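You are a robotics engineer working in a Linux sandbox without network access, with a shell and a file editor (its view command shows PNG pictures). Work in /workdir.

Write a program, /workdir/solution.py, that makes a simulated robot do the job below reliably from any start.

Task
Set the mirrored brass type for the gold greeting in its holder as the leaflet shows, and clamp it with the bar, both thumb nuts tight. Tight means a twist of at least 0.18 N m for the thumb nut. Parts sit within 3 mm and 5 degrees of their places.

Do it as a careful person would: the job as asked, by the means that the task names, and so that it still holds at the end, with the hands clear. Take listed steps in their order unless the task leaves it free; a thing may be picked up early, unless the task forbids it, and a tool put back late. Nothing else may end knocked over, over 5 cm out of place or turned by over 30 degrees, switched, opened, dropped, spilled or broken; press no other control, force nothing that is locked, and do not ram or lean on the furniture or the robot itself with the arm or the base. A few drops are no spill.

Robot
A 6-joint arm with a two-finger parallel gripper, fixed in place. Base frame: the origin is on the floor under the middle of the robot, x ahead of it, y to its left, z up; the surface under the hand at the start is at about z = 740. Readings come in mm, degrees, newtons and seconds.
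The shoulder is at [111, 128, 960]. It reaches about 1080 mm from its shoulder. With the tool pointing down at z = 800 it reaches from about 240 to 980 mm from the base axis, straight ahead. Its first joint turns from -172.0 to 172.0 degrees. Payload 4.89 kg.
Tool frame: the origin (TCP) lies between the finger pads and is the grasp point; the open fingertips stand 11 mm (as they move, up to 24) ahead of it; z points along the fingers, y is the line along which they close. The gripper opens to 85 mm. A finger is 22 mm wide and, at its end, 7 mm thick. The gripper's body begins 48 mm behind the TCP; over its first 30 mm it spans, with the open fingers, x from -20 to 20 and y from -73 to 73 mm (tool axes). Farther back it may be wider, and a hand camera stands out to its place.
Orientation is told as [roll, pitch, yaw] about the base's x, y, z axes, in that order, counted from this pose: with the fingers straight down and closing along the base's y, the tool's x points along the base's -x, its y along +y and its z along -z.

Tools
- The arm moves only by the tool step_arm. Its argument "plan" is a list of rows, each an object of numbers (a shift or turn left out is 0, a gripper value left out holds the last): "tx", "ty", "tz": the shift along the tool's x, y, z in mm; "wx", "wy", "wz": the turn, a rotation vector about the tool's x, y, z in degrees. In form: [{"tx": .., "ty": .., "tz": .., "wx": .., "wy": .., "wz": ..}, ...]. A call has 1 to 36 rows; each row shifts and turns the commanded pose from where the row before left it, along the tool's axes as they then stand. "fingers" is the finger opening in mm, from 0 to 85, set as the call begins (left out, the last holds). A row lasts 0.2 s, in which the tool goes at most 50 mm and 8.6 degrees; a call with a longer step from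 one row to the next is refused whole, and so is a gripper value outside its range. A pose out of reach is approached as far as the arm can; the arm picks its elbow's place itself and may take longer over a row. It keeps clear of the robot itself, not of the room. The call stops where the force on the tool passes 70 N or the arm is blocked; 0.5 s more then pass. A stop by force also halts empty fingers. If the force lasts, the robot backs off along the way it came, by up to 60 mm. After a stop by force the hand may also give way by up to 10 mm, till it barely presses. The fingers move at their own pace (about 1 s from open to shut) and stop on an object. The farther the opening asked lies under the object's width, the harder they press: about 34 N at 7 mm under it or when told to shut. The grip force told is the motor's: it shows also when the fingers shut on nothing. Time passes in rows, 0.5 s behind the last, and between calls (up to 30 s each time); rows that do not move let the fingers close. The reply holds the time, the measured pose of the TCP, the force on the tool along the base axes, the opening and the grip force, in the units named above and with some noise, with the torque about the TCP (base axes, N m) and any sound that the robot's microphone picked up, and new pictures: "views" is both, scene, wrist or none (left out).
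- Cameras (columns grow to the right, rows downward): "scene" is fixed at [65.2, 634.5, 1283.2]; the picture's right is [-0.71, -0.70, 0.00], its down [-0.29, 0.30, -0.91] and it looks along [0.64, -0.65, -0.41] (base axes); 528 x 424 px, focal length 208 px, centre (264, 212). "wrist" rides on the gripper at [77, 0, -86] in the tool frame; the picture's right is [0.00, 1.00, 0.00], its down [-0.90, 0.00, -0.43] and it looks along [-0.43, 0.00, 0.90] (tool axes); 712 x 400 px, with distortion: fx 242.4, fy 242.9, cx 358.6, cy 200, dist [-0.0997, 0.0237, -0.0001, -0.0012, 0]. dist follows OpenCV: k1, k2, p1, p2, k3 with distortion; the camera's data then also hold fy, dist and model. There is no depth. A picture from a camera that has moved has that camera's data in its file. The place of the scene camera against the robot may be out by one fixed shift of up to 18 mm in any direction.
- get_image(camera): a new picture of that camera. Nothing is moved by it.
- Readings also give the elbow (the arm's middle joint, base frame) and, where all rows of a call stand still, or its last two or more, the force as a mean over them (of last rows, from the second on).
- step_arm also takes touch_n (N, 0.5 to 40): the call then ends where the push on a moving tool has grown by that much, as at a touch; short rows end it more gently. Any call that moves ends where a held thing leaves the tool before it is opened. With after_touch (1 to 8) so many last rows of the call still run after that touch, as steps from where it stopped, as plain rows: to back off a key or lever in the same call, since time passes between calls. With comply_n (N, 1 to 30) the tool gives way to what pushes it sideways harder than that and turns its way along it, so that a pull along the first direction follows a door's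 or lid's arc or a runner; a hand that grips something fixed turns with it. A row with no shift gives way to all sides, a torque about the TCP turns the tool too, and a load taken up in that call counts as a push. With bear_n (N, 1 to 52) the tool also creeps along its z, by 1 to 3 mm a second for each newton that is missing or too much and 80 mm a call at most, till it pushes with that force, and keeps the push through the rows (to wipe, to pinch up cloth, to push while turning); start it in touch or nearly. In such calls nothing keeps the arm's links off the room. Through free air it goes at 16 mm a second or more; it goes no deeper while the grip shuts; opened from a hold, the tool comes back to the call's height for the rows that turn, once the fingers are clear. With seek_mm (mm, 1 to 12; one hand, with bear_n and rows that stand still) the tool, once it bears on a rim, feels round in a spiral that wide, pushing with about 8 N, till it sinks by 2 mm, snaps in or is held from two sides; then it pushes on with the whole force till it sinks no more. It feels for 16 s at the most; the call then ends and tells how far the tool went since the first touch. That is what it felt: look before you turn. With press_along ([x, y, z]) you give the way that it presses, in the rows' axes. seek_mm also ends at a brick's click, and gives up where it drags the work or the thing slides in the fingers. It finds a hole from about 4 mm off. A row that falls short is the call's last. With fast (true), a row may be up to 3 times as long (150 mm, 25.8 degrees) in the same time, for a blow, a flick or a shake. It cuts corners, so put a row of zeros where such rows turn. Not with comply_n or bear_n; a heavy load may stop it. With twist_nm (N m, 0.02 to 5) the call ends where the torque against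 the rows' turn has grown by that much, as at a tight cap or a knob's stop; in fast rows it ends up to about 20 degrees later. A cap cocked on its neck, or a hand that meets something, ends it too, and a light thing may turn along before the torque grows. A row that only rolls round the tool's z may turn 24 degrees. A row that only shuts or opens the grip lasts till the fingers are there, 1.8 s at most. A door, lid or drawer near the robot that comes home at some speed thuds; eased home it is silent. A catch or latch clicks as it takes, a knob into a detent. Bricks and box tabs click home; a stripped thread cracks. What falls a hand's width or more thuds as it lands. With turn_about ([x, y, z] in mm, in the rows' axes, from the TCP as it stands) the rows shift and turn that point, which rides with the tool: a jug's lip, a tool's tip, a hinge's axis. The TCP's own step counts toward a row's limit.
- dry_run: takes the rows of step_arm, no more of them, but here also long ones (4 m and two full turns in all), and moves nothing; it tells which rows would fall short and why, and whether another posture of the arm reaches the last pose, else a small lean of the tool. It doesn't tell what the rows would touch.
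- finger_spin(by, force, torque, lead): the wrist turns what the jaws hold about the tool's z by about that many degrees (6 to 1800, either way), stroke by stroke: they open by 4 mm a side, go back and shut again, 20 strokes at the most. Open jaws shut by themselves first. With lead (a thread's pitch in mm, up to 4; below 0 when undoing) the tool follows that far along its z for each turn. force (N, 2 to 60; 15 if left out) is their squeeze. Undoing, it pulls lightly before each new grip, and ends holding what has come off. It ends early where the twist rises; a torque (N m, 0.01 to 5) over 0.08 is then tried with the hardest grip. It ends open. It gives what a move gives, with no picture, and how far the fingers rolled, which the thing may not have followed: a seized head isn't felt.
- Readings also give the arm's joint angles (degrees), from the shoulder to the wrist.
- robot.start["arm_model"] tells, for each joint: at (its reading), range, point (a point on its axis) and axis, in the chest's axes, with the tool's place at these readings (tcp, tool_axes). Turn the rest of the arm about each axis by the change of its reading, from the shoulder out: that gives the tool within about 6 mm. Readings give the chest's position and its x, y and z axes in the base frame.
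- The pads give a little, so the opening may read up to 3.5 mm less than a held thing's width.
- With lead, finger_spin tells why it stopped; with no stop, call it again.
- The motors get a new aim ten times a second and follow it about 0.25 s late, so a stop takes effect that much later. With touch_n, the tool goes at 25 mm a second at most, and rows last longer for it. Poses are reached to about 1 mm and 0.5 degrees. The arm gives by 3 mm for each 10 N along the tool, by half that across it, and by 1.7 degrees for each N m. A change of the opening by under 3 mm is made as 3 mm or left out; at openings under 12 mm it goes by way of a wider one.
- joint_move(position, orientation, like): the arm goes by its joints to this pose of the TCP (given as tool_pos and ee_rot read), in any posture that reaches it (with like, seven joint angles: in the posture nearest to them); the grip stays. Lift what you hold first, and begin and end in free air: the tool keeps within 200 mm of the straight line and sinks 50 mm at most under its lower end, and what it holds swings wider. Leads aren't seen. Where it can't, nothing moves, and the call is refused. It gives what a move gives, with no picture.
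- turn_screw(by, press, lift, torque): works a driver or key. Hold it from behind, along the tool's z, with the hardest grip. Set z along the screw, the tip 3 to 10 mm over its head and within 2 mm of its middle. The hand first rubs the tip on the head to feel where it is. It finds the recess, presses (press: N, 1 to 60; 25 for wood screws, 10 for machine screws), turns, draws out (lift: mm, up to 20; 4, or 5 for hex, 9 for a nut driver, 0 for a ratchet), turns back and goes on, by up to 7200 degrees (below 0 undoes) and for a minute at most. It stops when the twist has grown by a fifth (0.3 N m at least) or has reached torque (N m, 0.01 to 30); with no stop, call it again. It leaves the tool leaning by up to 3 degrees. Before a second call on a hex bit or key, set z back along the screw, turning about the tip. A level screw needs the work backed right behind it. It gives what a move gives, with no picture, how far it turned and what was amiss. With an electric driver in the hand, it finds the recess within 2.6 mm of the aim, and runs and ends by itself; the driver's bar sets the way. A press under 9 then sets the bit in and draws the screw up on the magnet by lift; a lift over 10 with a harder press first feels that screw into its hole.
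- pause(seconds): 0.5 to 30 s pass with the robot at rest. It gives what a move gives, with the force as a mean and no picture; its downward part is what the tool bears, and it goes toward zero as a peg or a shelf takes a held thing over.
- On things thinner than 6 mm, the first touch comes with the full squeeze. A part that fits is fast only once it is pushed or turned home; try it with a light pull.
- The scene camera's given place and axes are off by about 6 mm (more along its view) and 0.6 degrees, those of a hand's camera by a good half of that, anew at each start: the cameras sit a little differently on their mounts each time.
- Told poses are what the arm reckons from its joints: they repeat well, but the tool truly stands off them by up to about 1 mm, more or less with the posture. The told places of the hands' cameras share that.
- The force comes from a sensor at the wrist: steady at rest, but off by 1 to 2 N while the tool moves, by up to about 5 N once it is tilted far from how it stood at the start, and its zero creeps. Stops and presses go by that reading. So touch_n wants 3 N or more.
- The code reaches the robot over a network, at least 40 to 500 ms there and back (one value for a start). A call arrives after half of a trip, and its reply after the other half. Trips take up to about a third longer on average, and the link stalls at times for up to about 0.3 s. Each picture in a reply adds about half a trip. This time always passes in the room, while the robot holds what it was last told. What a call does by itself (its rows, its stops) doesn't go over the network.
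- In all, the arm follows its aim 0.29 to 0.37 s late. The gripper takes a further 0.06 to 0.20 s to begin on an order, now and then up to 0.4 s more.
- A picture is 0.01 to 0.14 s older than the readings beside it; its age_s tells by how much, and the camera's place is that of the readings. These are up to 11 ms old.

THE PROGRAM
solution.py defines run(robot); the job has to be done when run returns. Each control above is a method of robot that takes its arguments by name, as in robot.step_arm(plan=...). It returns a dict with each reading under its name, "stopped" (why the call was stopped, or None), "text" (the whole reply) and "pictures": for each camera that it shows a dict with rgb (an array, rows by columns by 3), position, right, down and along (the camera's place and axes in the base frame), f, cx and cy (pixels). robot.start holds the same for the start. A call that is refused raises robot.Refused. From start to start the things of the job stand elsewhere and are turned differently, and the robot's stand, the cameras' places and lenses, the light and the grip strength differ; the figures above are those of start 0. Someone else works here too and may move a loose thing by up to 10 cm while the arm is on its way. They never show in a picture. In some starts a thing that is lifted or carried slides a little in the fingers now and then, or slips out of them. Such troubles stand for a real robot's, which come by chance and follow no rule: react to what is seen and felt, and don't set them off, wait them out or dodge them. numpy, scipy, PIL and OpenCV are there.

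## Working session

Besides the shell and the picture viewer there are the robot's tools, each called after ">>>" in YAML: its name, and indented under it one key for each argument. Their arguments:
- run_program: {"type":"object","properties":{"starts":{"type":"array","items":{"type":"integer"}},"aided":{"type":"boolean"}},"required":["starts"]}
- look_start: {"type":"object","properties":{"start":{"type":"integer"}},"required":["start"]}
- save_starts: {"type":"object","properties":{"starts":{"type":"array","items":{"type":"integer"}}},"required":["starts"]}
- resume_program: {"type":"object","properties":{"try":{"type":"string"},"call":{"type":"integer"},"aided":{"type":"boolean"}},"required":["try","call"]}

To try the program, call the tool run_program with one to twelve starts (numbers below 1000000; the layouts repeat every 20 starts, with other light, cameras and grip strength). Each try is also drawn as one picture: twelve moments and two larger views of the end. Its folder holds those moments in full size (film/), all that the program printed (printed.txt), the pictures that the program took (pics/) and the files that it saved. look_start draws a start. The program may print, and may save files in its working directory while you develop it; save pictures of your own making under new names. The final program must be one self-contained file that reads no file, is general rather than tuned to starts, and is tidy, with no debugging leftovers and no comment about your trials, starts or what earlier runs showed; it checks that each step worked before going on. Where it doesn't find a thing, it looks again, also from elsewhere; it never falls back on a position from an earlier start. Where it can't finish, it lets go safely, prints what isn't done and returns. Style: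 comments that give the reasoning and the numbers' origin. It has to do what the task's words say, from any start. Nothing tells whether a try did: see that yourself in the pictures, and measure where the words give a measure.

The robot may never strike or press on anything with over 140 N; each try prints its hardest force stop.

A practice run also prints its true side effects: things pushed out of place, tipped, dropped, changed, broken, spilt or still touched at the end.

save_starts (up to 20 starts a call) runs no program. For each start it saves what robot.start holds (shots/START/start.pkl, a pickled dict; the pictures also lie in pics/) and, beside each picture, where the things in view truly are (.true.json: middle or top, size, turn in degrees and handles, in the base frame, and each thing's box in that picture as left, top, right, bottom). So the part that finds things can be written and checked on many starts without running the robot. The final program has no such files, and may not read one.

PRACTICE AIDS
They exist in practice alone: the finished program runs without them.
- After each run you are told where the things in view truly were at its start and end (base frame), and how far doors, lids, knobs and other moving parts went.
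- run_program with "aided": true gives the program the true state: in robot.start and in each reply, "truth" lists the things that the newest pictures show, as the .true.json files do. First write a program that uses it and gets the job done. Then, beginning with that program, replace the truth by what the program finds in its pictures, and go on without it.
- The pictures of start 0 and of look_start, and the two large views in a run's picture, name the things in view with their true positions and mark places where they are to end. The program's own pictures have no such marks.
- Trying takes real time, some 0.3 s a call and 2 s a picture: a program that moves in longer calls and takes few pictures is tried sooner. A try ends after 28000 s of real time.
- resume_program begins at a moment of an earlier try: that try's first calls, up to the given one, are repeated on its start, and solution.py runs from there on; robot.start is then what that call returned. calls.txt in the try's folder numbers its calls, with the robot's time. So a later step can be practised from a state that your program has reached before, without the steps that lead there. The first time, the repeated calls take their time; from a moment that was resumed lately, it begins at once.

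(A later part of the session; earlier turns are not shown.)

```bash
cd /workdir/dev && cat p8_hands.py
```

```text
# ---------------------------------------------------------------------------------------
# Picking things up and putting them down
# ---------------------------------------------------------------------------------------
class Grip:
    """A way to hold a thing: the tool's pose in the thing's axes, and the width gripped.

    The fingers close along the y of the axes given and point along their -z, pitched by so
    many degrees. Their ends lie that far past the centre and aside of it."""

    def __init__(self, centre, axes, width, pitch=0, past=0, aside=0):
        turn = spin(axes) @ spin((0, pitch, 0)) @ FINGERS_DOWN
        self.pose = frame(centre, turn) @ frame((aside, 0, past - tip_ahead(width)))
        self.width = width
        self.hold = 1.0             # how much of the contact needed for a firm hold it has


def setting_grips(name):
    """Grips from above with which the thing can be set in its place, the best first."""
    if name in WIDTH:
        # The fingertips stay 5 mm over the holder's walls, and the 22 mm wide fingers keep
        # 2.5 mm back from the side that will lie against the block before.
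        x = min(0.0, WIDTH[name] / 2 - 13.5)
        return [Grip((x, 0, 14), (0, 0, yaw), HEAD) for yaw in (180, 0)]
    if name in NUTS:
        return [Grip((0, 0, 2.5), (0, 0, yaw), 2 * NUT_RADIUS) for yaw in range(0, 360, 15)]
    # Held by an end, the bar's 2.7 N would turn it in a weak grip. Between the type there is
    # no room for fingers, so they take only its upper half, which lets it just reach the studs.
    # 20 mm off its middle, the camera sees an end of it.
    return [Grip((side * x, 0, BAR[2] / 2), (0, 0, 90 + 90 * side), BAR[1]) for x in (20, -20) for side in (1, -1)]


@functools.cache
def shifting_grips(name):
    """Grips from all round, for moving a thing that cannot be taken by a setting grip."""
    # Pairs of faces: their middle, their axes, how far apart they are, and their size.
    if name in WIDTH:
        faces = [((0, 0, 19), (0, 0, yaw), HEAD, (WIDTH[name], NECK - SHOULDER)) for yaw in (0, 180)]
        faces += [((0, 0, 15), (0, 0, yaw), WIDTH[name], (HEAD, NECK)) for yaw in (90, -90)]
        faces += [((0, 0, 16), (roll, 0, 0), FACE, (WIDTH[name] - 6, HEAD - 6)) for roll in (90, -90)]
    elif name in NUTS:
        faces = [((0, 0, 6), (0, 0, yaw), 2 * NUT_RADIUS, (4, NUT_HEIGHT)) for yaw in range(0, 360, 20)]
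        faces += [((0, 0, 6), (roll, 0, 0), NUT_HEIGHT, (20, 20)) for roll in (90, -90)]
    else:
        faces = [((x, 0, 5), (0, 0, yaw), BAR[1], (22, BAR[2])) for x in (0, 30, -30) for yaw in (0, 180)]
        faces += [((x, 0, 5), (roll, 0, 0), BAR[2], (22, BAR[1])) for x in (0, 30, -30) for roll in (90, -90)]
    grips = []
    for centre, axes, width, (across, high) in faces:
        spots = level_grid((0, 0, 0), 4, 1).reshape(-1, 3)[:, (0, 2, 1)] * (across / 9, 0, high / 9)
        spots = carry(frame(centre, axes), spots)
        for pitch, past, aside in itertools.product(range(0, 360, 10), (9, 6, 3, 0, -3), (0, -5, 5)):
            grip = Grip(centre, axes, width, pitch, past, aside)
            x, _, z = local(grip.pose, spots).T
            # The outermost 1.5 mm of a pad may miss; 220 mm^2, or most of a small face, is firm.
            share = np.mean((np.abs(x) < 9.5) & (z < tip_ahead(width) - 1.5))
            grip.hold = min(1.0, share / min(0.7, 220 / (across * high)))
            grips += [grip] * int(grip.hold > 0.25)
    return grips


def ways_up(name):
    """The directions in a thing that may be up when it is put down: the wanted ones, and those
    that lead there. A block is turned over by way of a side; the others fall flat from a slant."""
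    if name in WIDTH:
        return [(0, 0, 1)], [(1, 0, 0), (-1, 0, 0), (0, 1, 0), (0, -1, 0)]
    sides = [(0, 1), (0, -1)] if name == 'bar' else circle(1, 12)
    return [(0, 0, 1), (1e-6, 0, -1)], [(*side, z) for side in sides for z in (1.2, -1.2)]


def lean_of(tool):
    return 180.0 - tilt_of(tool)


def backed(tool, distance):
    return tool @ frame((0, 0, -distance))


class Handler(Scout):
    """Takes things wherever and however they lie."""

    HOVER = 50.0                    # how far back from a grip the last picture is taken
    MAX_LEAN = 62.0                 # beyond that the hand's body nears the bench

    def __init__(self, robot):
        super().__init__(robot)
        self.grip = None

    def opening(self, name, grip):
        """The widest opening with which the grip can be reached, or None if there is no room."""
        tool = self.poses[name] @ grip.pose
        if lean_of(tool) > self.MAX_LEAN or self.room(tool, grip.width + 4) < 0.8:
            return None
        for gap in grip.width + np.array([16, 11, 7, 5]):
            way = [tool, backed(tool, 12), backed(tool, 25), self.aloft(backed(tool, self.HOVER), gap),
                   raised(tool, 60)]
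            if all(self.room(pose, gap) > 0.8 for pose in way[:-1]) and self.arm.solve(way[-1]) is not None:
                return gap
        return None

    def resting_tool(self, name, in_hand, width, spot, ups):
        """The tool's pose for resting the thing on the spot with one of these directions up.
        Where a finger would meet the bench first, the thing is left a little way to fall."""
        outward = unit(spot * (1, 1, 0))
        for up, fall in itertools.product(ups, (0, 4, 12)):
            turn = spin(swing(unit(np.array(up, float)), UP))
            tools = [SHAPES[name].laid(spin((0, 0, yaw)) @ turn, spot + UP * fall) @ np.linalg.inv(in_hand)
                     for yaw in range(0, 360, 30)]
            if lean_of(tools[0]) > self.MAX_LEAN or (fall > 4 and name in WIDTH):
                continue
            # Best with the fingers pointing away from the robot, or the camera on its side.
            for tool in sorted(tools, key=lambda t: outward @ (t[:3, 0] - 4 * t[:3, 2]))[:8]:
                if all(self.room(t, width + 12, name) > 1 for t in (tool, backed(tool, 40), raised(tool, 60))):
                    return tool
        return None

    def choose_grip(self, name):
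        """A grip, the opening for it, and whether the thing can be set in place with it."""
        pose = self.poses[name]
        grips = setting_grips(name)
        if name not in WIDTH:
            # The camera is best on the robot's side, away from the leaflet.
            grips.sort(key=lambda g: unit(pose[:3, 3]) @ (pose @ g.pose)[:3, 0] + 2 * (g.pose[0, 0] * g.pose[0, 3] < -10))
        for grip in grips:
            if gap := self.opening(name, grip):
                return grip, gap, True
        spot = self.free_spot()
        # Failing all else, a slight hold will do to bring it out into the open as it lies.
        for ups, hold in [(ups, 0.45) for ups in ways_up(name)] + [([pose[2, :3]], 0.0)]:
            def strain(grip):
                """Much lean now or when putting down, a slight hold, or a hand that has to roll."""
                tool = pose @ grip.pose
                after = np.degrees(np.arccos(min(1.0, np.max(unit(np.array(ups, float)) @ -grip.pose[:3, 2]))))
                lean = max(lean_of(tool), after)
                return lean + 50 * (1 - grip.hold) + 60 * abs(tool[2, 1]) if lean < self.MAX_LEAN else np.inf

            for grip in sorted((g for g in shifting_grips(name) if g.hold > hold and strain(g) < np.inf), key=strain):
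                if gap := self.opening(name, grip):
                    if self.resting_tool(name, np.linalg.inv(grip.pose), grip.width, spot, ups) is not None:
                        return grip, gap, False
        self.slide_out(name)
        raise Setback(f'there was no room to grip the {name}')

    def slide_out(self, name):
        """Press the shut fingertips on a thing that is hemmed in, and slide it to where it has room."""
        shape, pose = SHAPES[name], self.poses[name]
        points = carry(pose, np.vstack([skin(corners, 5) for corners in shape.boxes]))
        middle, top = carry(pose, shape.middle), points[:, 2].max()
        gripped = np.linalg.norm(points - middle, axis=1) < 35
        walls = [(p, corners) for p, corners in self.solids(name)
                 if carry(p, corner_points(corners))[:, 2].max() > points[:, 2].min() + 3]

        def rooms(shift):
            return np.min([box_distance(points + shift, *wall) for wall in walls], axis=0)

        # It may brush past what it touches now, and wants 16 mm round it for a finger.
        best, slide, brush = -np.inf, np.zeros(3), min(rooms(0).min(), 0.0) - 1.0
        for way in np.c_[circle(1, 72), np.zeros(72)]:
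            for length in range(10, 180, 10):
                room = rooms(length * way)
                if room.min() < brush:
                    break
                if (gain := min(room[gripped].min(), 16) - 0.04 * length) > best:
                    best, slide = gain, length * way
        tools = [tool_pose((*middle[:2], top + tip_ahead(0)), yaw_of(pose) + yaw) for yaw in range(0, 360, 15)]
        tool = max(tools, key=lambda t: min(8, *(self.room(shifted(t, s * slide), 0, name) for s in (0, 0.5, 1)))
                   + abs(t[:3, 0] @ pose[:3, 0]))
        self.lose(name)
        self.travel(self.aloft(raised(tool, 20), 0), 0)
        self.go(raised(tool, 8), step_mm=15)
        if self.arm.feel(raised(tool, middle[2] - top), 5, 1.5):
            # The pads grip better than the bench; 2 mm more make the push about 10 N.
            self.go(raised(self.arm.aim, -2), free=False)
            self.arm.feel(shifted(self.arm.aim, slide), 14, 4)
            self.last_seen[name] = shifted(pose, slide)

    def holding(self):
        """The pads give up to 3.5 mm; empty, the fingers shut right up."""
        return self.held is not None and -4.5 < self.arm.gap - self.grip.width < 3

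    def check_hold(self):
        if not self.holding():
            raise Setback(f'the {self.held} is not in the fingers')

    def pick(self, name):
        """Lift the thing. True if it is held by a setting grip."""
        if name not in self.poses:
            self.search(name)
        for _ in range(3):
            grip, gap, for_setting = self.choose_grip(name)
            before = self.poses[name]
            hover = backed(before @ grip.pose, self.HOVER)
            self.travel(self.aloft(hover, gap), gap, look=True)
            view = self.snap()
            if name in WIDTH:
                self.note_blocks(view, self.glyphs(view), name)
            if not self.confirm(name, view):
                self.lose(name)
                raise Setback(f'the {name} is not where it was')
            tool = self.poses[name] @ grip.pose
            change = between(before @ grip.pose, tool)
            if np.linalg.norm(change[:3, 3]) < 8 and abs(yaw_of(change)) < 10 and (gap := self.opening(name, grip)):
                break
        else:
            raise Setback(f'the {name} does not stay put')
        self.go(backed(tool, 35), backed(tool, 22), fingers=float(gap))
        # A touch more than 2 mm short of the grip is something in the way.
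        if self.arm.feel(tool, 6, 4) and np.linalg.norm(self.arm.pose[:3, 3] - tool[:3, 3]) > 2:
            self.lose(name)
            self.go(backed(tool, 35))
            raise Setback(f'the fingers met something on the way to the {name}')
        self.arm.set_fingers(0)
        self.held, self.grip, self.in_hand = name, grip, between(self.arm.pose, self.poses.pop(name))
        # The pads draw the thing to the middle between them.
        self.in_hand[1, 3] = np.linalg.inv(grip.pose)[1, 3]
        self.check_hold()
        self.go(raised(self.arm.aim, 12), step_mm=6)
        self.go(self.aloft(self.arm.aim, grip.width), step_mm=15)
        self.check_hold()
        return for_setting

    def let_go(self, more, back):
        """Open by so much more than the grip, and draw back out of the way."""
        self.check_hold()
        name, self.held = self.held, None
        self.poses[name] = self.arm.pose @ self.in_hand
        self.arm.set_fingers(self.grip.width + more)
        self.go(backed(self.arm.aim, back), step_mm=15, look=True)

    def put_down(self):
        """Rest what is held on bare bench, upright if the grip allows."""
        name, width = self.held, self.grip.width
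        spot, (wanted, others) = self.free_spot(), ways_up(name)
        tool = self.resting_tool(name, self.in_hand, width, spot, wanted + others)
        if tool is None:
            tool = tool_pose(spot, np.degrees(np.arctan2(spot[1], spot[0])))
            tool = raised(tool, BENCH - self.lowest(tool, width))
        self.travel(self.aloft(tool, width), step_mm=20)
        self.go(raised(tool, 20), step_mm=15)
        self.arm.feel(raised(tool, -12), 5, 3)
        self.let_go(12, 40)
        self.lose(name)

    def take(self, name):
        """End with the thing held by a setting grip, shifting it first where need be."""
        for _ in range(4):
            if self.held == name or self.pick(name):
                return
            self.put_down()
        raise Setback(f'the {name} could not be stood upright')

    def recover(self):
        """After a setback: rise clear, and note if the thing in the fingers has gone."""
        arm = self.arm
        arm.run([arm.aim] * 2, free=False)
        if self.held and not self.holding():
            self.last_seen[self.held] = arm.pose @ self.in_hand
            self.held = None
            # Fingers that shut on the wrong thing, or at a slant, must not lift it.
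            if arm.gap > 3:
                arm.set_fingers(min(arm.gap + 10, 85))
        self.go(self.aloft(raised(arm.aim, 10), arm.gap), step_mm=15)
```

```bash
cd /workdir/dev && cat p9_job.py; cat ex16.py; cat res.py cont.py
```

```text
# ---------------------------------------------------------------------------------------
# The job
# ---------------------------------------------------------------------------------------
def block_places():
    """Each block's pose on the holder. The rows are 130 mm long in channels of 131."""
    places = {}
    for side, names in ROWS:
        edge = CHANNEL_END
        for name in names:
            places[name] = flat(edge - WIDTH[name] / 2, side * ROW_Y, PLATE[2])
            edge -= WIDTH[name]
    return places


PLACES = {**block_places(), 'bar': flat(0, 0, COLLAR_TOP),
          **{name: flat(side * STUD_X, 0, COLLAR_TOP + BAR[2]) for name, side in zip(NUTS, (1, -1))}}
THREAD = 6.0                        # a nut put on its stud rests this far above the bar
NUT_GAP = 38.0
TIGHTENING = NUTS[::-1] * 2         # each nut works on the other through the bar: in turn, twice
TWIST = 0.26                        # N m: well over the 0.18 asked, and gentle for an M6 thread


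class Job(Handler):
    """The leaflet's steps. Each ends with a check, and raises Setback if that fails."""

    def __init__(self, robot):
        super().__init__(robot)
        self.tight = []             # the nuts in the order in which they came tight

    def on_holder(self):
        """The pose of the held thing in the holder's axes."""
        return between(self.poses['holder'], self.arm.pose @ self.in_hand)

    def above(self, place):
        """How far the held thing is above its place."""
        return self.on_holder()[2, 3] - place[2, 3]

    def tool_for(self, place):
        return self.poses['holder'] @ place @ np.linalg.inv(self.in_hand)

    def hover(self, place, height, slack):
        """Bring the held thing to a height over its place, and measure it and the holder in
        one picture, so that the camera's own errors cancel. Returns the tool's pose for the place.

        A thing that slides in the fingers mostly sinks; slack is how far off it may be besides.
        What sits so that the fingers would not go into the holder is put down to be taken anew."""
        name = self.held
        for _ in range(3):
            planned = self.tool_for(place)
            self.travel(raised(planned, height), step_mm=20, look=True)
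            self.check_hold()
            view, believed = self.snap(), self.arm.pose @ self.in_hand
            solids = [(believed, box(170, 60, 80))] * (name == 'bar')       # its ends alone show well
            pose, share = best_fit(SHAPES[name], [believed], [view], slack, solids)
            for sunk in (4, 8, 12):
                other = best_fit(SHAPES[name], [raised(believed, -sunk)], [view], slack, solids)
                pose, share = other if other[1] > share + 0.08 else (pose, share)
            if share > 0.55:
                self.in_hand = between(self.arm.pose, pose)
            if not self.follow_holder(view):
                continue
            tool = self.tool_for(place)
            askew = tilt_of(self.grip.pose @ self.in_hand) > 8 or self.room(tool, self.grip.width + 4) < 0.3
            if share <= 0.55 or askew:
                self.put_down()
                raise Setback(f'the {name} sat askew in the fingers')
            if apart(tool, planned) < 12:
                return tool
        raise Setback('the holder does not stay put')

    def lower(self, tool, place, within):
        """Feel the held thing down into its place. Where it stays on a rim, rub it round there."""
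        arm = self.arm
        arm.feel(raised(tool, -3), 6, 1.5)
        self.check_hold()
        if self.above(place) > within:
            arm.run([arm.aim] * 6, free=False, bear_n=10, seek_mm=2.5)
            arm.forget_aim()
            self.check_hold()
        if self.above(place) > within:
            raise Setback(f'the {self.held} stops {self.above(place):.0f} mm above its place')

    def view_holder(self):
        """Views of the whole holder from its two long sides, which together show heights well."""
        middle = carry(self.poses['holder'], UP * COLLAR_TOP)
        turn = (yaw_of(self.poses['holder']) - np.degrees(np.arctan2(middle[1], middle[0]))) % 180
        views = [view for side in (-90, 90) for view in self.look(middle, 230, wrap(turn + side))]
        if not views:
            raise Setback('there is no room to look at the holder')
        return views

    def sits(self, name, place, views):
        """Whether the views show the thing in its place, inside the 3 mm and 5 degrees allowed."""
        wanted, solids = self.poses['holder'] @ place, self.solids(name) + self.held_solids()
        shape, slack = SHAPES[name], (2, 1, 2, 3, 3, 2)
        # Dark edges do not show among the dark faces of the type. So a block is judged by its
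        # glyph alone, which any tilt would shift, and the bar by its ends.
        if name in WIDTH:
            shape, slack = block_shape(name, False), (2, 2, 2, 0, 0, 2)
        elif name == 'bar':
            solids.append((wanted, box(2 * CHANNEL_END, 60, 80)))
        pose, share = best_fit(shape, [wanted], views, slack, solids)
        miss = between(wanted, pose)
        return share > (0.5 if name in NUTS else 0.65) and np.linalg.norm(miss[:3, 3]) < 2.8 and tilt_of(miss) < 4.5

    def inspect(self, name, place, views):
        """Check a thing that was just let go, and count it as done."""
        self.follow_holder(views[-1])
        if not self.sits(name, place, views):
            self.lose(name)
            raise Setback(f'the {name} does not sit in its place')
        self.poses[name] = self.poses['holder'] @ place
        self.done.append(name)

    def review(self):
        """See that the type set so far still stands, since what falls on it may shift it.
        A block that has shifted is to be set anew, and so are those after it in its row."""
        views = self.view_holder()
        self.follow_holder(views[-1])
        for _, names in ROWS:
            for name in [n for n in names if n in self.done]:
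                face = carry(self.poses[name], [UP * FACE])
                clear = [view for view in views if view.sees(face, self.solids(name) + self.held_solids())[0]]
                if clear and not self.sits(name, PLACES[name], clear):
                    self.done = [n for n in self.done if n not in names[names.index(name):]]
                    self.lose(name)

    def find_missing(self):
        for name in PLACES:
            if name not in self.poses and name != self.held:
                self.search(name)

    def make_way(self, name):
        """Take off the holder what lies there before its turn, the last first."""
        for other in reversed(PLACES):
            if other in self.poses.keys() - {name, *self.done} and self.over('holder', SHAPES[other].corners(self.poses[other])):
                if self.held:
                    self.put_down()
                    self.find_missing()
                self.pick(other)
                self.put_down()
                self.find_missing()

    def set_block(self, name, attempt):
        arm, place = self.arm, PLACES[name]
        self.take(name)
        tool = self.hover(place, 48, (1.5, 2, 3, 1, 5, 3))
        along = self.poses['holder'][:3, 0]
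        # It comes down 2 mm off the block before it and is then pushed up to that, with 4 N
        # or a little more: the arm gives 1 mm to that, and the holder stays put.
        aside, pressed = shifted(tool, -2 * along), shifted(tool, 2.5 * along)
        push = 4.0 + min(attempt, 2)
        self.go(raised(aside, 36))
        if arm.feel(raised(aside, 11.5), 6, 4) and self.above(place) > 14:
            raise Setback(f'the {name} met something above its place')
        if name in (ROWS[0][1][-1], ROWS[1][1][-1]):
            # The last of a row has 1 mm to spare, so it is pushed up while over the end wall.
            arm.feel(raised(pressed, 11.5), push, 0.7)
            self.lower(raised(arm.aim, -11.5), place, 2.5)
        else:
            self.lower(aside, place, 2.5)
            self.go(raised(arm.aim, 3), free=False)
            arm.feel(raised(pressed, arm.aim[2, 3] - tool[2, 3]), push, 0.7)
            arm.feel(raised(arm.aim, -4), 4, 1.0)
        self.let_go(7, 48)
        self.inspect(name, place, [self.snap()])

    def fit_bar(self, name):
        """Start the bar on the studs, and let it slide down them between the rows."""
        self.take(name)
        # Either way round will do; the hand turns the less.
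        place = nearest_turn(PLACES[name], self.on_holder(), 2)
        started = raised(place, STUD_TOP - COLLAR_TOP - 1)
        tool = self.hover(started, 30, (1, 0.3, 2, 0, 3, 0.2))
        self.go(raised(tool, 10), step_mm=15)
        self.lower(tool, started, 2.0)
        self.let_go(10, 40)
        self.inspect(name, place, self.view_holder())

    def nut_place(self, name):
        """A nut's place, turned so that the hand has the most room for its right-angle strokes."""
        place = PLACES[name]
        outward = unit(carry(self.poses['holder'], place[:3, 3]) * (1, 1, 0))

        def ease(yaw):
            tools = [self.tool_for(place @ flat(0, 0, 20, yaw + more)) for more in (0, -90, -45, 45, 90)]
            return min(15, *(self.room(tool, 40, name) for tool in tools)) - 3 * outward @ tools[0][:3, 0]

        return place @ flat(0, 0, 0, max(range(0, 360, 20), key=ease))

    def reach_nut(self, name):
        """Put the open fingers round a nut that is on its stud. Returns its place and height over it."""
        self.in_hand = np.linalg.inv(setting_grips(name)[0].pose)
        place = self.nut_place(name)
        for _ in range(3):
            self.travel(raised(self.tool_for(place), 50), NUT_GAP, look=True)
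            view = self.snap()
            if self.follow_holder(view):
                break
        wanted = self.poses['holder'] @ place
        pose, share = max((fit(SHAPES[name], raised(wanted, z), [view], (0.4, 0.4, 3, 0, 0, 0), solids=self.solids(name))
                           for z in (0, 5)), key=lambda result: result[1])
        if share < 0.5:
            self.lose(name)
            raise Setback(f'the {name} is not on its stud')
        height = max(0.0, pose[2, 3] - wanted[2, 3])
        self.go(raised(self.tool_for(place), height + 14))
        if self.arm.feel(raised(self.tool_for(place), height), 6, 3) and self.above(place) > height + 2:
            raise Setback(f'the fingers met something on the way to the {name}')
        return place, height

    def spin_nut(self, turns):
        """Returns the turns made, and why it stopped early, if it did. The fingers end open."""
        self.arm.read(self.arm.robot.finger_spin(by=360.0 * turns, lead=PITCH, torque=TWIST, force=20))
        self.arm.forget_aim()
        return abs(self.arm.reply['fingers rolled']) / 360, self.arm.reply['stopped'] or ''

    def run_nut_down(self, name):
        """Screw a nut down till it all but touches. The bar lies on the type, so a nut
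        tightened alone would lever its other end up."""
        stud = self.poses['holder'] @ PLACES[name]
        if name in self.poses and apart(self.poses[name], stud) < 2.5 and tilt_of(self.poses[name]) < 8:
            place, height = self.reach_nut(name)
        else:
            self.take(name)
            place = self.nut_place(name)
            tool = self.hover(place, 35, (1.5, 2, 3, 3, 3, 0))
            self.go(raised(tool, THREAD + 9))
            self.lower(raised(tool, THREAD - 2), place, THREAD + 1.8)
            height, self.held = THREAD, None
            self.in_hand[2, 3] = self.grip.pose[2, 3]       # as it is gripped from the first turn on
        self.poses[name] = self.poses['holder'] @ place
        # One turn takes up the thread. A call lasts a minute at most, which is nearly three.
        for most in (1.0, 2.5, 2.5, 2.5):
            if height < 0.5:
                break
            turns, stopped = self.spin_nut(min(most, (height - 0.3) / PITCH))
            height -= turns * PITCH
            if stopped:
                break
            # The arm may stick on steps as small as the lead, so it is set to the nut's height anew.
            self.go(raised(self.tool_for(place), height + 8), raised(self.tool_for(place), height), free=False)
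        self.go(raised(self.arm.aim, 55), step_mm=15, look=True)
        self.inspect(name, place, [self.snap()])

    def tighten_nut(self, name):
        place, _ = self.reach_nut(name)
        _, stopped = self.spin_nut(2)
        self.go(raised(self.arm.aim, 55), step_mm=15)
        if 'torque asked for' not in stopped:
            raise Setback(f'the {name} did not come tight: {stopped or "it still turns"}')
        self.tight.append(name)

    def next_step(self, attempt):
        """Do the first of the leaflet's steps that is still open."""
        if self.held and attempt % 3 == 2:      # twice in vain with one grip: take it anew
            self.put_down()
        self.find_missing()
        if self.done and 'bar' not in self.done and (attempt or len(self.done) == len(block_places())):
            self.review()
            self.find_missing()
        name = next((name for name in PLACES if name not in self.done), None)
        if name is None:
            return self.tighten_nut(TIGHTENING[len(self.tight)])
        self.tight.clear()
        if self.held not in (None, name):
            self.put_down()
            self.find_missing()
        self.make_way(name)
        if name in WIDTH:
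            return self.set_block(name, attempt)
        return self.run_nut_down(name) if name in NUTS else self.fit_bar(name)

    def persist(self, step):
        """Go at a step till it works out, ten times at the most."""
        for attempt in range(10):
            try:
                if attempt:
                    self.recover()
                return step(attempt)
            except Setback as setback:
                print(f'Setback: {setback}')
        raise GiveUp('the same step failed ten times')

    def carry_out(self):
        self.persist(lambda attempt: self.survey())
        for _ in range(3 * (len(PLACES) + len(TIGHTENING))):
            self.persist(self.next_step)
            if len(self.tight) == len(TIGHTENING):
                return
        raise GiveUp('the type does not stay in its place')

    def stand_clear(self, attempt):
        if self.held:
            self.put_down()
        self.go(raised(self.arm.aim, max(0.0, BENCH + 220 - self.arm.aim[2, 3])))


def run(robot):
    job = Job(robot)
    try:
        job.carry_out()
    except (GiveUp, robot.Refused) as reason:
        print(f'Cannot go on: {reason}')
    try:
        job.persist(job.stand_clear)
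    except (GiveUp, robot.Refused) as reason:
        print(f'The hand could not be brought clear: {reason}')
    left = [f'{name} not in place' for name in PLACES if name not in job.done]
    left += [f'{name} not tight' for name in NUTS if name not in job.tight]
    print(f'Not done: {", ".join(left)}' if left else 'The type is set and clamped, both nuts tight.')
def _run(robot):
    j=load_job(robot,'23_3_220'); arm=j.arm
    while len(j.done)<13: j.persist(j.next_step)
    def nut(name):
        c=(j.poses['holder']@PLACES[name])[:2,3]
        T=arm.reply['truth']; T=T.get('things',[]) if isinstance(T,dict) else T; T=[t for t in T if 'nut' in str(t.get('name',t.get('label',t)))]
        T=[t for t in T if np.linalg.norm(np.array(t['centre'][:2])-c)<10]
        return T and T[0]
    first=True
    for name in NUTS[::-1]*2:
        place,h=j.reach_nut(name); base=arm.aim.copy()
        if first: arm.run([base],look=True); print(nut(name)); first=False
        for stroke in range(10):
            arm.run(arm.line(arm.aim,base@flat(0,0,0,-45),40)+[base@flat(0,0,0,-45)],look=True); m0=arm.reply['moment'][2]; t0=nut(name)
            arm.set_fingers(0); out=[]
            for k in range(3):
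                a=arm.aim; st=arm.run([a@flat(0,0,0,5*i) for i in range(1,7)],free=False,twist_nm=0.27); out.append(round(m0-arm.reply['moment'][2],2))
                if st: out.append(st[11:50]); break
            arm.run([arm.aim]*4,free=False); out.append(round(m0-arm.reply['moment'][2],2))
            arm.set_fingers(38,look=True); t1=nut(name)
            turned=t0 and t1 and round(wrap(t0['yaw']-t1['yaw']))
            print(name[0],stroke,out,turned)
            if turned is not None and turned!=[] and turned<8: break
        j.go(raised(base,55),step_mm=15)

def load_job(robot,key):
    S=_pk.load(open(f'/workdir/dev/state_{key}.pkl','rb'))
    robot.start=dict(S['start'],**robot.start); robot.start.setdefault('pictures',{})
    j=Job(robot)
    for k in ('poses','last_seen','done','held','in_hand','bench'): setattr(j,k,S[k])
    def obj(c,d):
        o=c.__new__(c); o.__dict__.update(d); return o
    j.survey_views=[obj(View,dict(v,tones=obj(Tones,v['tones']))) for v in S['views']]
    j.grip=S['grip'] and obj(Grip,S['grip'])
    j.arm.mount,j.arm.aim,j.arm.doubt=S['mount'],S['aim'],S['doubt']
    return j
def _run(robot):
    j=load_job(robot,open('/workdir/dev/key.txt').read().strip())
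    j.survey=lambda: None
    globals()['Job']=lambda r: j
    _run0(robot)
```

```bash
cd /workdir/dev && cat p4_fit.py p5_find.py
```

```text
# How a colour changes from outside an edge to inside it, as weights of red, green and blue.
PALER, DARKER, BRASSIER, ANY = (0.6, 0.2, 0.6), (-0.6, -0.6, -0.5), (0.6, 0.2, -0.8), (0, 0, 0)


class Shape:
    """A rigid thing: points along its edges, and boxes for the room that it takes up."""

    def __init__(self, *boxes):
        self.boxes = list(boxes)
        self.rows = np.zeros((0, 16))
        corners = np.vstack(boxes)
        self.middle = (corners.min(axis=0) + corners.max(axis=0)) / 2
        self.radius = np.linalg.norm(corners - self.middle, axis=1).max()

    def edge(self, a, b, face, other, colour, crease=False, spacing=2.5):
        """An edge between two faces. It counts where it is part of the outline as seen;
        a crease counts whenever its first face is seen."""
        a, b = np.asarray(a, float), np.asarray(b, float)
        count = max(1, round(np.linalg.norm(b - a) / spacing))
        points = a + (b - a) * (np.arange(count)[:, None] + 0.5) / count
        rest = np.r_[unit(b - a), face, other, colour, crease]
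        self.rows = np.vstack([self.rows, np.c_[points, np.tile(rest, (count, 1))]])

    def prism(self, outline, low, high, colour, rim=None, base=True, spacing=2.5):
        """An upright prism on an anticlockwise outline; rim is the colour of a marked top."""
        corners = np.c_[outline, np.zeros(len(outline))]
        normals = unit(np.cross(np.roll(corners, -1, 0) - corners, UP))
        for a, b, normal, before in zip(corners, np.roll(corners, -1, 0), normals, np.roll(normals, 1, 0)):
            self.edge(a + UP * high, b + UP * high, UP, normal, rim or colour, rim is not None, spacing)
            if high > low:
                self.edge(a + UP * low, a + UP * high, before, normal, colour, False, spacing)
                if base:
                    self.edge(a + UP * low, b + UP * low, -UP, normal, colour, False, spacing)
        return self

    def solids(self, pose):
        return [(pose, corners) for corners in self.boxes]

    def corners(self, pose):
        return carry(pose, np.vstack([corner_points(corners) for corners in self.boxes]))

    def laid(self, turn, point):
        """The pose at this turn with the middle over the point and the lowest corner level with it."""
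        pose = frame(turn=turn) @ frame(-self.middle)
        return shifted(pose, point - UP * self.corners(pose)[:, 2].min())


def rectangle(x, y):
    return np.array([(1, -1), (1, 1), (-1, 1), (-1, -1)]) * (x / 2, y / 2)


def circle(radius, count, centre=(0, 0)):
    angle = np.arange(count) * 2 * np.pi / count
    return np.c_[np.cos(angle), np.sin(angle)] * radius + centre


GLYPH_SCALE = 16                    # pixels per mm of the drawn glyphs


@functools.cache
def glyph_picture(name):
    """The glyph as it stands on its block, mirrored, on a 48 mm square with y running down
    the rows. Letters are 4.1 mm strokes whose middles keep 4.2 mm from the head's edges."""
    a, b = WIDTH[name] / 2 - 4.2, 9.8
    t = np.linspace(0, 2 * np.pi, 121)
    strokes = {
        'W': [[(-a, b), (-6.9, -b), (0, 5.95), (6.9, -b), (a, b)]],
        'V': [[(-a, b), (0, -b), (a, b)]],
        'T': [[(-a, b), (a, b)], [(0, b), (0, -b)]],
        'O': [np.c_[a * np.cos(t), b * np.sin(t)]],
        'L': [[(a, b), (a, -b), (-a, -b)]],
        'K': [[(a, b), (a, -b)], [(-a, b), (a, -1), (-a, -b)]],
        'I': [[(-a, b), (a, b)], [(-a, -b), (a, -b)], [(0, b), (0, -b)]],
        'H': [[(a, b), (a, -b)], [(-a, b), (-a, -b)], [(-a, 0), (a, 0)]],
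        'E': [[(-a, b), (a, b), (a, -b), (-a, -b)], [(a, 0), (-4.35, 0)]],
        'A': [[(-a, -b), (0, b), (a, -b)], [(-7, -3.5), (7, -3.5)]]}
    areas = {
        'star': circle(1, 10)[:, ::-1] * np.tile([[11.05], [4.84]], (5, 1)),
        'heart': np.c_[16 * np.sin(t) ** 3, 2.35 + 13 * np.cos(t) - 5 * np.cos(2 * t)
                       - 2 * np.cos(3 * t) - np.cos(4 * t)] * 13 / 16}

    def pixels(points):
        return np.round((np.array(points) + 24) * GLYPH_SCALE * 16).astype(np.int32)

    picture = np.zeros((48 * GLYPH_SCALE + 1,) * 2, np.uint8)
    if name in areas:
        return cv2.fillPoly(picture, [pixels(areas[name])], 1, cv2.LINE_8, 4)
    return cv2.polylines(picture, [pixels(s) for s in strokes[name]], False, 1, 64, cv2.LINE_8, 4)


@functools.cache
def block_shape(name, body=True):
    width = WIDTH[name]
    shape = Shape(box(width, FOOT, (0, SHOULDER)), box(width, HEAD, (0, NECK)))
    contours, levels = cv2.findContours(glyph_picture(name), cv2.RETR_CCOMP, cv2.CHAIN_APPROX_NONE)
    for contour, level in zip(contours, levels[0]):
        if (cv2.contourArea(contour, True) > 0) != (level[3] < 0):
            contour = contour[::-1]
        points = cv2.blur(contour[:, 0].astype(float), (1, 7)) / GLYPH_SCALE - 24
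        points = np.c_[points, np.full(len(points), FACE)]
        for a, b in zip(points[4:-12:20], points[12:-4:20]):
            shape.edge(a, b, UP, unit(np.cross(b - a, UP)), PALER, True)
    if body:
        shape.prism(rectangle(width, HEAD), SHOULDER, NECK, BRASSIER, rim=DARKER, base=False)
        shape.prism(rectangle(width - 0.3, FOOT - 0.3), 0.15, SHOULDER - 0.15, BRASSIER)
    return shape


def holder_shape():
    """Its upright faces mirror the bench, so only the rims of its top faces show well. They
    are rounded and appear about 0.35 mm inside and under the sharp corner."""
    length, width, thick = PLATE
    shape = Shape(box(length, width, (0, thick)))
    shape.prism(rectangle(length - 0.7, width - 0.7), thick - 0.35, thick - 0.35, PALER, rim=PALER, spacing=3)
    for s in (1, -1):
        shape.boxes += [box(144, (s * CHANNEL_SIDE, s * 49.4), (0, SIDE_WALL_TOP)),
                        box((s * CHANNEL_END, s * 72), 2 * CHANNEL_SIDE, (0, END_WALL_TOP)),
                        box((s * (STUD_X - 8), s * (STUD_X + 8)), 16, (0, COLLAR_TOP)),
                        box((s * (STUD_X - 3), s * (STUD_X + 3)), 6, (0, STUD_TOP))]
        top = SIDE_WALL_TOP - 0.2
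        shape.edge((-70, s * 49.2, top), (70, s * 49.2, top), UP, (0, s, 0), PALER, spacing=4)
    return shape


def rest_board_shape():
    """Two wooden rests for the bar lie on its -x half, two pegs stand on the other."""
    width, length, thick = REST_BOARD
    shape = Shape(box(width, length, (0, thick)))
    for s in (1, -1):
        shape.boxes += [box((-60, 0), (s * 64, s * 76), (0, REST_TOP)),
                        box((39, 46), (s * 37, s * 43), (0, thick + 6))]
    return shape.prism(rectangle(width - 0.5, length - 0.5), thick, thick, PALER, rim=PALER, spacing=4)


def bar_shape():
    length, width, thick = BAR
    shape = Shape(box(length, width, (0, thick)))
    return shape.prism(rectangle(length, width), 0, thick, DARKER, spacing=2)


def nut_shape():
    """Knurled outside, so its outline lies a little inside the full radius."""
    shape = Shape(box(24, 11, (0, NUT_HEIGHT)), box(11, 24, (0, NUT_HEIGHT)), box(18.5, 18.5, (0, NUT_HEIGHT)))
    shape.prism(circle(NUT_RADIUS - 0.15, 40), 0.2, NUT_HEIGHT - 0.2, BRASSIER, rim=BRASSIER)
    return shape.prism(circle(3.0, 20)[::-1], NUT_HEIGHT, NUT_HEIGHT, BRASSIER, rim=(0.8, 0.6, 0))


SHAPES = {'tray': Shape(box(TRAY, TRAY, (0, TRAY_TOP))), 'holder': holder_shape(),
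          'rest board': rest_board_shape(), 'bar': bar_shape(),
          'leaflet': Shape(box(LEAFLET[0] + 20, (0, 170), (-100, LEAFLET[1]))),
          **{name: nut_shape() for name in NUTS}, **{name: block_shape(name) for name in WIDTH}}


def find_edges(view, shape, pose, reach, solids=()):
    """Look for each visible edge point within reach pixels of where the pose puts it.

    Returns the points found (in the shape's axes), their pixels, the edge normals in the
    picture, and how many points were looked for."""
    points, along, face, other, colour = np.split(shape.rows[:, :15], 5, axis=1)
    to_eye = unit(local(pose, view.eye) - points)
    first, second = np.sum(face * to_eye, 1), np.sum(other * to_eye, 1)
    wanted = np.where(shape.rows[:, 15] > 0, first > 0.2, (first > 0) != (second > 0))
    wanted[wanted] = view.sees(carry(pose, points[wanted]), [*shape.solids(pose), *solids])
    if not wanted.any():
        return np.zeros((0, 3)), np.zeros((0, 2)), np.zeros((0, 2)), 0
    points, colour = points[wanted], colour[wanted]
    outward = np.where(shape.rows[:, 15:] > 0, other, face + other)[wanted]
    pixels = view.project(carry(pose, points))
    tangent = unit(view.project(carry(pose, points + 0.1 * along[wanted])) - pixels)
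    normal = tangent[:, ::-1] * (1, -1)
    normal *= np.sign(np.sum(normal * (view.project(carry(pose, points + 0.1 * outward)) - pixels), 1))[:, None]

    offsets = np.arange(-reach - 1.5, reach + 1.51, 0.25)
    across = pixels[:, None] + offsets[:, None] * normal[:, None]
    profile = sum(view.sample(across + s * tangent[:, None]) for s in (-0.8, 0, 0.8)) / 3
    profile = cv2.GaussianBlur(profile, (7, 1), 1.5)
    change, offsets = profile[:, :-4] - profile[:, 4:], offsets[2:-2]
    strength = np.linalg.norm(change, axis=2)
    peak = np.zeros(strength.shape, bool)
    peak[:, 1:-1] = (strength[:, 1:-1] > strength[:, :-2]) & (strength[:, 1:-1] >= strength[:, 2:])
    peak &= np.einsum('ijk,ik->ij', change, colour) >= 0.1 * strength * colour.any(axis=1)[:, None]
    peak &= strength > 6                # grey levels per pixel: about three times the grain
    best = np.argmax(peak * strength * np.exp(-(offsets / reach) ** 2), axis=1)
    found = np.flatnonzero(peak[np.arange(len(best)), best])
    left, middle, right = (strength[found, best[found] + i] for i in (-1, 0, 1))
    offset = offsets[best[found]] + 0.125 * (left - right) / (left - 2 * middle + right)
    return points[found], pixels[found] + offset[:, None] * normal[found], normal[found], len(points)



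def fit(shape, pose, views, slack, reaches=(4, 2.5, 1.5, 1.5), solids=()):
    """Move the pose till the shape's edges lie on those in the views.

    slack is how far off the pose may be, along and about the shape's own axes; 0 holds that
    part fixed. Returns the pose and the share of the visible edge points that agree with it."""
    slack = np.asarray(slack, float)
    free = np.flatnonzero(slack)
    start, x, share = pose, np.zeros(6), 0.0

    def posed(values):
        return start @ frame(values[:3], values[3:])

    for reach in reaches:
        matches = [find_edges(view, shape, pose, reach, solids) for view in views]
        if sum(len(m[0]) for m in matches) < 12:
            return start, 0.0

        def misses(values):
            return np.concatenate([np.sum((view.project(carry(posed(values), m[0])) - m[1]) * m[2], 1)
                                   for view, m in zip(views, matches)])

        miss = misses(x)
        slope = np.transpose([(misses(x + 0.01 * np.eye(6)[i]) - miss) / 0.01 for i in free])
        for _ in range(4):
            # Neighbouring points err alike, so each counts as if it were good to 1.5 px only.
            weight = 1 / (1 + (miss / (0.3 * reach)) ** 2) / 1.5 ** 2
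            x[free] -= np.linalg.solve(slope.T * weight @ slope + np.diag(slack[free] ** -2),
                                       slope.T * weight @ miss + x[free] / slack[free] ** 2)
            miss = misses(x)
        pose = posed(x)
        share = np.sum(np.abs(miss) < 0.8) / sum(m[3] for m in matches)
    return pose, float(share)


def best_fit(shape, poses, views, slack, solids=()):
    """The best fit from any of the poses. A long reach pulls in a pose that is some 4 mm off,
    but may snap to a stronger edge nearby, so a short one is tried too."""
    return max((fit(shape, pose, views, slack, reaches, solids) for pose in poses
                for reaches in ((2, 1.5, 1.5), (7, 4, 2.5, 1.5, 1.5))), key=lambda result: result[1])


# ---------------------------------------------------------------------------------------
# Finding things by colour and outline
# ---------------------------------------------------------------------------------------
def ramp(value, low, high):
    return np.clip((value - low) / (high - low), 0, 1)


def level_grid(centre, half, step):
    """Points of a level square round the centre; x runs along the rows, y down the columns."""
    ticks = np.arange(-round(half / step), round(half / step) + 1) * step
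    x, y = np.meshgrid(ticks, ticks)
    return np.stack([x, y, 0 * x], -1) + centre


def log_colour(pixels):
    """Log of green, of red over green and of blue over green; the 6 tames grain in the dark."""
    red, green, blue = np.moveaxis(np.log(np.maximum(pixels, 0) + 6), -1, 0)
    return np.stack([green, red - green, blue - green], -1)


def bench_colour(view):
    """The bench is the greenest large thing within the arm's reach."""
    points = level_grid((400, 100, BENCH), 800, 16).reshape(-1, 3)
    points = points[view.sees(points) & (np.hypot(points[:, 0], points[:, 1]) < 1000)]
    colours = log_colour(view.sample(view.project(points)[None], cv2.blur(view.image, (3, 3)))[0])
    colours = colours[colours[:, 0] > np.median(colours[:, 0]) - 0.5]
    colours = colours[colours[:, 1] - colours[:, 2] < 0.35]         # leaves out brass and wood
    greenness = -colours[:, 1] - colours[:, 2]
    colour = np.median(colours[greenness >= np.percentile(greenness, 85)], axis=0)
    for _ in range(3):
        colour = np.median(colours[np.linalg.norm(colours[:, 1:] - colour[1:], axis=1) < 0.07], axis=0)
    return colour


class Tones:
    """How much each pixel looks like each material, from 0 to 1.

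    Taken against the bench, log colours hardly depend on the light: grey metal is 0.15 redder
    and 0.08 bluer, the tray 0.45 redder, a glyph 0.25 redder and 0.4 less blue, brass far
    less blue than that, and the bar about 0.5 darker."""

    def __init__(self, view, bench):
        light, red, blue = np.moveaxis(log_colour(view.image) - bench, -1, 0)
        _, soft_red, soft_blue = np.moveaxis(log_colour(cv2.blur(view.image, (3, 3))) - bench, -1, 0)
        self.bench = ramp(np.hypot(soft_red, 0.8 * soft_blue), 0.12, 0.06)
        if np.mean(self.bench > 0.9) > 0.03:
            light = light - np.median(light[self.bench > 0.9])
        self.bench *= ramp(light, -0.9, -0.6)
        self.brown = ramp(soft_red, 0.24, 0.32)
        self.grey = (1 - self.bench) * (1 - self.brown) * ramp(soft_blue, -0.25, -0.15) * ramp(light, -0.4, -0.2)
        self.dark = ramp(light, -0.1, -0.35) * ramp(soft_blue, -0.02, 0.05) * (1 - self.brown)
        self.white = self.grey * ramp(light, 0.15, 0.35)
        pale = np.exp(light + np.minimum(blue + 0.5, 0))
        self.glyph = pale * ramp(blue, -0.1, -0.25) * ramp(red - 0.5 * -blue, 0.3, 0.2)
        self.brass = np.maximum(ramp(blue, -0.2, -0.35) * ramp(blue + red, 0.1, -0.05),
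                                cv2.dilate(ramp(self.glyph, 0.6, 0.9), np.ones((3, 3))))


def top_view(views, images, points, unseen):
    """The mean of the images, one for each view, over the points."""
    total, count = np.zeros(points.shape[:2], np.float32), np.zeros(points.shape[:2], np.float32)
    for view, image in zip(views, images):
        # Steep views are sharper and less misled by the height of things.
        weight = view.sees(points) * unit(view.eye - points)[..., 2] ** 4
        total += weight * view.sample(view.project(points), image.astype(np.float32))
        count += weight
    return np.where(count > 0, total / np.maximum(count, 1e-9), unseen).astype(np.float32)


def find_pattern(views, parts, centre, half, step, yaws):
    """The level pose within half of the centre at which a pattern fits best, and a score up to 1.

    Each part of the pattern is an image for each view, and a test that tells the points
    (in the pattern's axes) at which those images should be bright."""
    size = 260                          # reaches past the corners of the largest pattern
    offsets = level_grid((0, 0, 0), size, step)
    kept = np.any([test(offsets[..., 0], offsets[..., 1]) for _, test in parts], axis=0)
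    size = np.linalg.norm(offsets[kept], axis=-1).max()
    offsets, points = level_grid((0, 0, 0), size, step), level_grid(centre, half + size, step)
    # What is not seen counts half, so that a partly hidden thing still stands out.
    maps = [top_view(views, images, points, 0.5) for images, _ in parts]
    allowed = np.linalg.norm(points - centre, axis=-1) <= half
    best = (flat(*centre), 0.0)
    for yaw in yaws:
        x, y, _ = np.moveaxis(local(flat(0, 0, 0, yaw), offsets), -1, 0)
        score = allowed.astype(np.float32)
        for level, (_, test) in zip(maps, parts):
            kernel = test(x, y).astype(np.float32)
            score *= cv2.filter2D(level, -1, kernel / kernel.sum(), borderType=cv2.BORDER_CONSTANT)
        index = np.unravel_index(score.argmax(), score.shape)
        if score[index] > best[1]:
            best = (flat(*points[index], yaw), float(score[index]))
    return best


def find_rectangle(views, inside, outside, centre, half, size, step=4.0, band=12.0):
    """A rectangle that is bright in the inside images, with a band round it that is bright
    in the outside ones."""
    def out(x, y):
        return np.maximum(np.abs(x) - size[0] / 2, np.abs(y) - size[1] / 2)

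    parts = [(inside, lambda x, y: (out(x, y) < 0) & (out(x, y) > -2 * band)),
             (outside, lambda x, y: (out(x, y) > 0) & (out(x, y) < band))]
    yaws = np.arange(0, 90 if size[0] == size[1] else 180, np.degrees(3 * step / max(size)))
    return find_pattern(views, parts, centre, half, step, yaws)


def find_bar(views, near, half):
    """The middle of the bar, taken to lie level at the height of its rests."""
    dark = [view.tones.dark for view in views]
    centre = (near[0], near[1], BENCH + REST_TOP + BAR[2] / 2)
    return find_rectangle(views, dark, [1 - d for d in dark], centre, half, BAR[:2], 3, 9)


def find_leaflet(views, centre, half):
    """Its foot is a pale stripe with bare bench before it and beyond both ends."""
    end = LEAFLET[0] / 2
    pale, bare = [1 - v.tones.bench - v.tones.dark for v in views], [v.tones.bench for v in views]
    parts = [([v.tones.white for v in views], lambda x, y: (np.abs(x) < end) & (y > 0) & (y < 12)),
             (pale, lambda x, y: (np.abs(x) < end) & (y > 0) & (y < 100)),
             (bare, lambda x, y: (np.abs(x) < end) & (y < 0) & (y > -18)),
             (bare, lambda x, y: (np.abs(np.abs(x) - end - 20) < 12) & (np.abs(y) < 12))]
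    foot, score = find_pattern(views, parts, centre, half, 6.0, np.arange(0, 360, 2.5))
    return foot @ frame(turn=(-LEAFLET_LEAN, 0, 0)), score


@functools.cache
def glyph_templates():
    """Every glyph at every 5 degrees, round its centroid, at 1 mm a pixel."""
    keys, pictures = [], []
    for name in WIDTH:
        picture = cv2.GaussianBlur(glyph_picture(name).astype(np.float32), (0, 0), 0.9 * GLYPH_SCALE)
        centroid = np.argwhere(glyph_picture(name)).mean(axis=0)[::-1] / GLYPH_SCALE - 24
        for yaw in range(0, 360, 5):
            at = local(flat(0, 0, 0, yaw), level_grid((0, 0, 0), 21, 1))[..., :2] + centroid
            at = ((at + 24) * GLYPH_SCALE).astype(np.float32)
            pictures.append(cv2.remap(picture, at[..., 0], at[..., 1], cv2.INTER_LINEAR).ravel())
            keys.append((name, flat(0, 0, 0, yaw) @ flat(*-centroid, -FACE)))
    pictures = np.array(pictures)
    return keys, unit(pictures - pictures.mean(axis=1, keepdims=True))


def blobs(view, mask, z, smallest, largest):
    """Patches of the mask whose area on the level z lies between the limits (mm^2):
    each one's centroid on that level, and its pixels."""
    count, labels, stats, centres = cv2.connectedComponentsWithStats(mask.astype(np.uint8))
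    for label in range(1, count):
        if stats[label, 4] < 12:
            continue
        a, b, c = view.on_level(centres[label] + [(0, 0), (1, 0), (0, 1)], z)
        if smallest < stats[label, 4] * abs(np.cross(b - a, c - a)[2]) < largest and view.sees(a[None])[0]:
            patch = labels == label
            yield view.on_level(np.argwhere(patch)[:, ::-1], z).mean(axis=0), patch


def find_glyphs(view, z, screens=()):
    """Blocks that stand face up with their glyph at about the height z, as {name: pose}.
    What would be behind one of the screens (solids) is passed over."""
    keys, templates = glyph_templates()
    patches, found = [], {}
    # Against the palest spot in a wide window the brass shoulders drop out; in a narrow
    # one a shaded glyph stays in.
    for window in (25, 9):
        peak = cv2.dilate(view.tones.glyph, np.ones((window, window), np.uint8))
        patches += blobs(view, (view.tones.glyph > 0.6 * peak) & (peak > 0.8), z, 70, 650)
    for centre, patch in patches:
        if not view.sees(centre[None], screens)[0]:
            continue
        picture = view.sample(view.project(level_grid(centre, 21, 1)), patch.astype(np.float32))
        picture = cv2.GaussianBlur(picture, (0, 0), 0.7).ravel()
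        likeness = templates @ unit(picture - picture.mean())
        name, offset = keys[likeness.argmax()]
        if likeness.max() > max(0.75, found.get(name, (0,))[0] + 0.03):
            pose, share = fit(block_shape(name, False), flat(*centre) @ offset, [view],
                              (6, 6, 8, 0, 0, 5), (2.5, 2, 1.5))
            if share > 0.7:
                found[name] = (likeness.max(), pose)
    return {name: pose for name, (_, pose) in found.items()}


def outlines(view, solids):
    """The outline of each solid in the picture, in eighths of a pixel."""
    return [cv2.convexHull(np.int32(8 * view.project(carry(pose, corner_points(corners)))))
            for pose, corners in solids]


def painted(outline_list, shape, origin=(0, 0)):
    mask = np.zeros(shape, np.uint8)
    for outline in outline_list:
        cv2.fillConvexPoly(mask, outline - 8 * np.int32(origin), 1, cv2.LINE_8, 3)
    return mask


def unexplained(view, image, solids):
    """An image of a material turned into votes: +1 for it, -1 against it, and 0 where the
    hand or a known solid is in the picture."""
    known = painted(outlines(view, [*view.hand[:-1], *solids]), image.shape)
    return ((2 * image - 1) * (1 - cv2.dilate(known, np.ones((3, 3))))).astype(np.float32)


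def covered(views, votes, solids):
    """The sum of the votes inside the outline of the solids, and how many were cast there."""
    total = cast = 0.0
    for view, image in zip(views, votes):
        shapes = outlines(view, solids)
        pixels = np.vstack(shapes)[:, 0] // 8
        low, high = np.maximum(pixels.min(axis=0), 0), np.maximum(pixels.max(axis=0) + 2, 0)
        patch = image[low[1]:high[1], low[0]:high[0]]
        if patch.size:
            inside = patch[painted(shapes, patch.shape, low) > 0]
            total, cast = total + inside.sum(), cast + np.abs(inside).sum()
    return total, cast


def find_middle(views, votes, near, radius):
    """The point near the one given round which all views show the material within the radius."""
    ticks = np.arange(-36, 37, 3.0)
    points = np.stack(np.meshgrid(ticks, ticks, np.arange(6, 66, 3.0)), -1).reshape(-1, len(ticks), 3)
    points += (near[0], near[1], BENCH)
    score = -np.linalg.norm(points - near, axis=-1) / 300
    for view, image in zip(views, votes):
        sigma = 0.7 * radius * view.focal[0] / np.linalg.norm(view.eye - near)
        score += view.sample(view.project(points), cv2.GaussianBlur(image, (0, 0), sigma))
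    return points.reshape(-1, 3)[score.argmax()]


def all_ways_up(tilts, yaws):
    """Turns spread evenly over the directions of a thing's z axis, at each of the yaws."""
    return [spin((0, 0, bearing)) @ spin((tilt, 0, 0)) @ spin((0, 0, yaw)) for tilt in tilts for yaw in yaws
            for bearing in np.linspace(0, 360, max(1, round(12 * np.sin(np.radians(tilt)))), endpoint=False)]


def find_pose(shape, views, votes, starts, guesses, solids):
    """The pose of a thing that may lie any way up. The best of the starts are nudged till
    the outline covers the most votes; these and the guesses are then fitted to the edges.

    Returns the pose, its share of agreeing edge points, and its mean vote."""
    def cover(pose):
        return covered(views, votes, shape.solids(pose))[0]

    def nudged(pose, mm):
        best = cover(pose)
        # Turns are taken about the middle, and move the farthest corner about as much.
        steps = np.eye(6) * np.repeat([mm, np.degrees(1.3 * mm / shape.radius)], 3)
        for _ in range(4):
            before = best
            for step in [*steps, *-steps]:
                trial = pose @ frame(shape.middle + step[:3], step[3:]) @ frame(-shape.middle)
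                if (score := cover(trial)) > best:
                    pose, best = trial, score
            if best == before:
                break
        return pose

    poses = starts
    for mm, keep in ((4, 24), (2, 12), (1, 6)):
        poses = [nudged(p, mm) for p in sorted(poses, key=cover, reverse=True)[:keep]]
    # The outline is the same after half a turn; only a glyph tells the two apart.
    fits = [fit(shape, p @ flat(0, 0, 0, half), views, (3, 3, 3, 8, 8, 8), solids=solids)
            for p in poses for half in (0, 180)]
    fits += [best_fit(shape, [p], views, (4, 4, 6, 8, 8, 8), solids) for p in guesses]
    most = max(1.0, *(cover(p) for p in poses))
    pose = max(fits, key=lambda f: f[1] + cover(f[0]) / most)[0]
    pose, share = fit(shape, pose, views, (3, 3, 3, 12, 12, 12), solids=solids)
    total, cast = covered(views, votes, shape.solids(pose))
    return pose, share, total / max(cast, 1.0)
```

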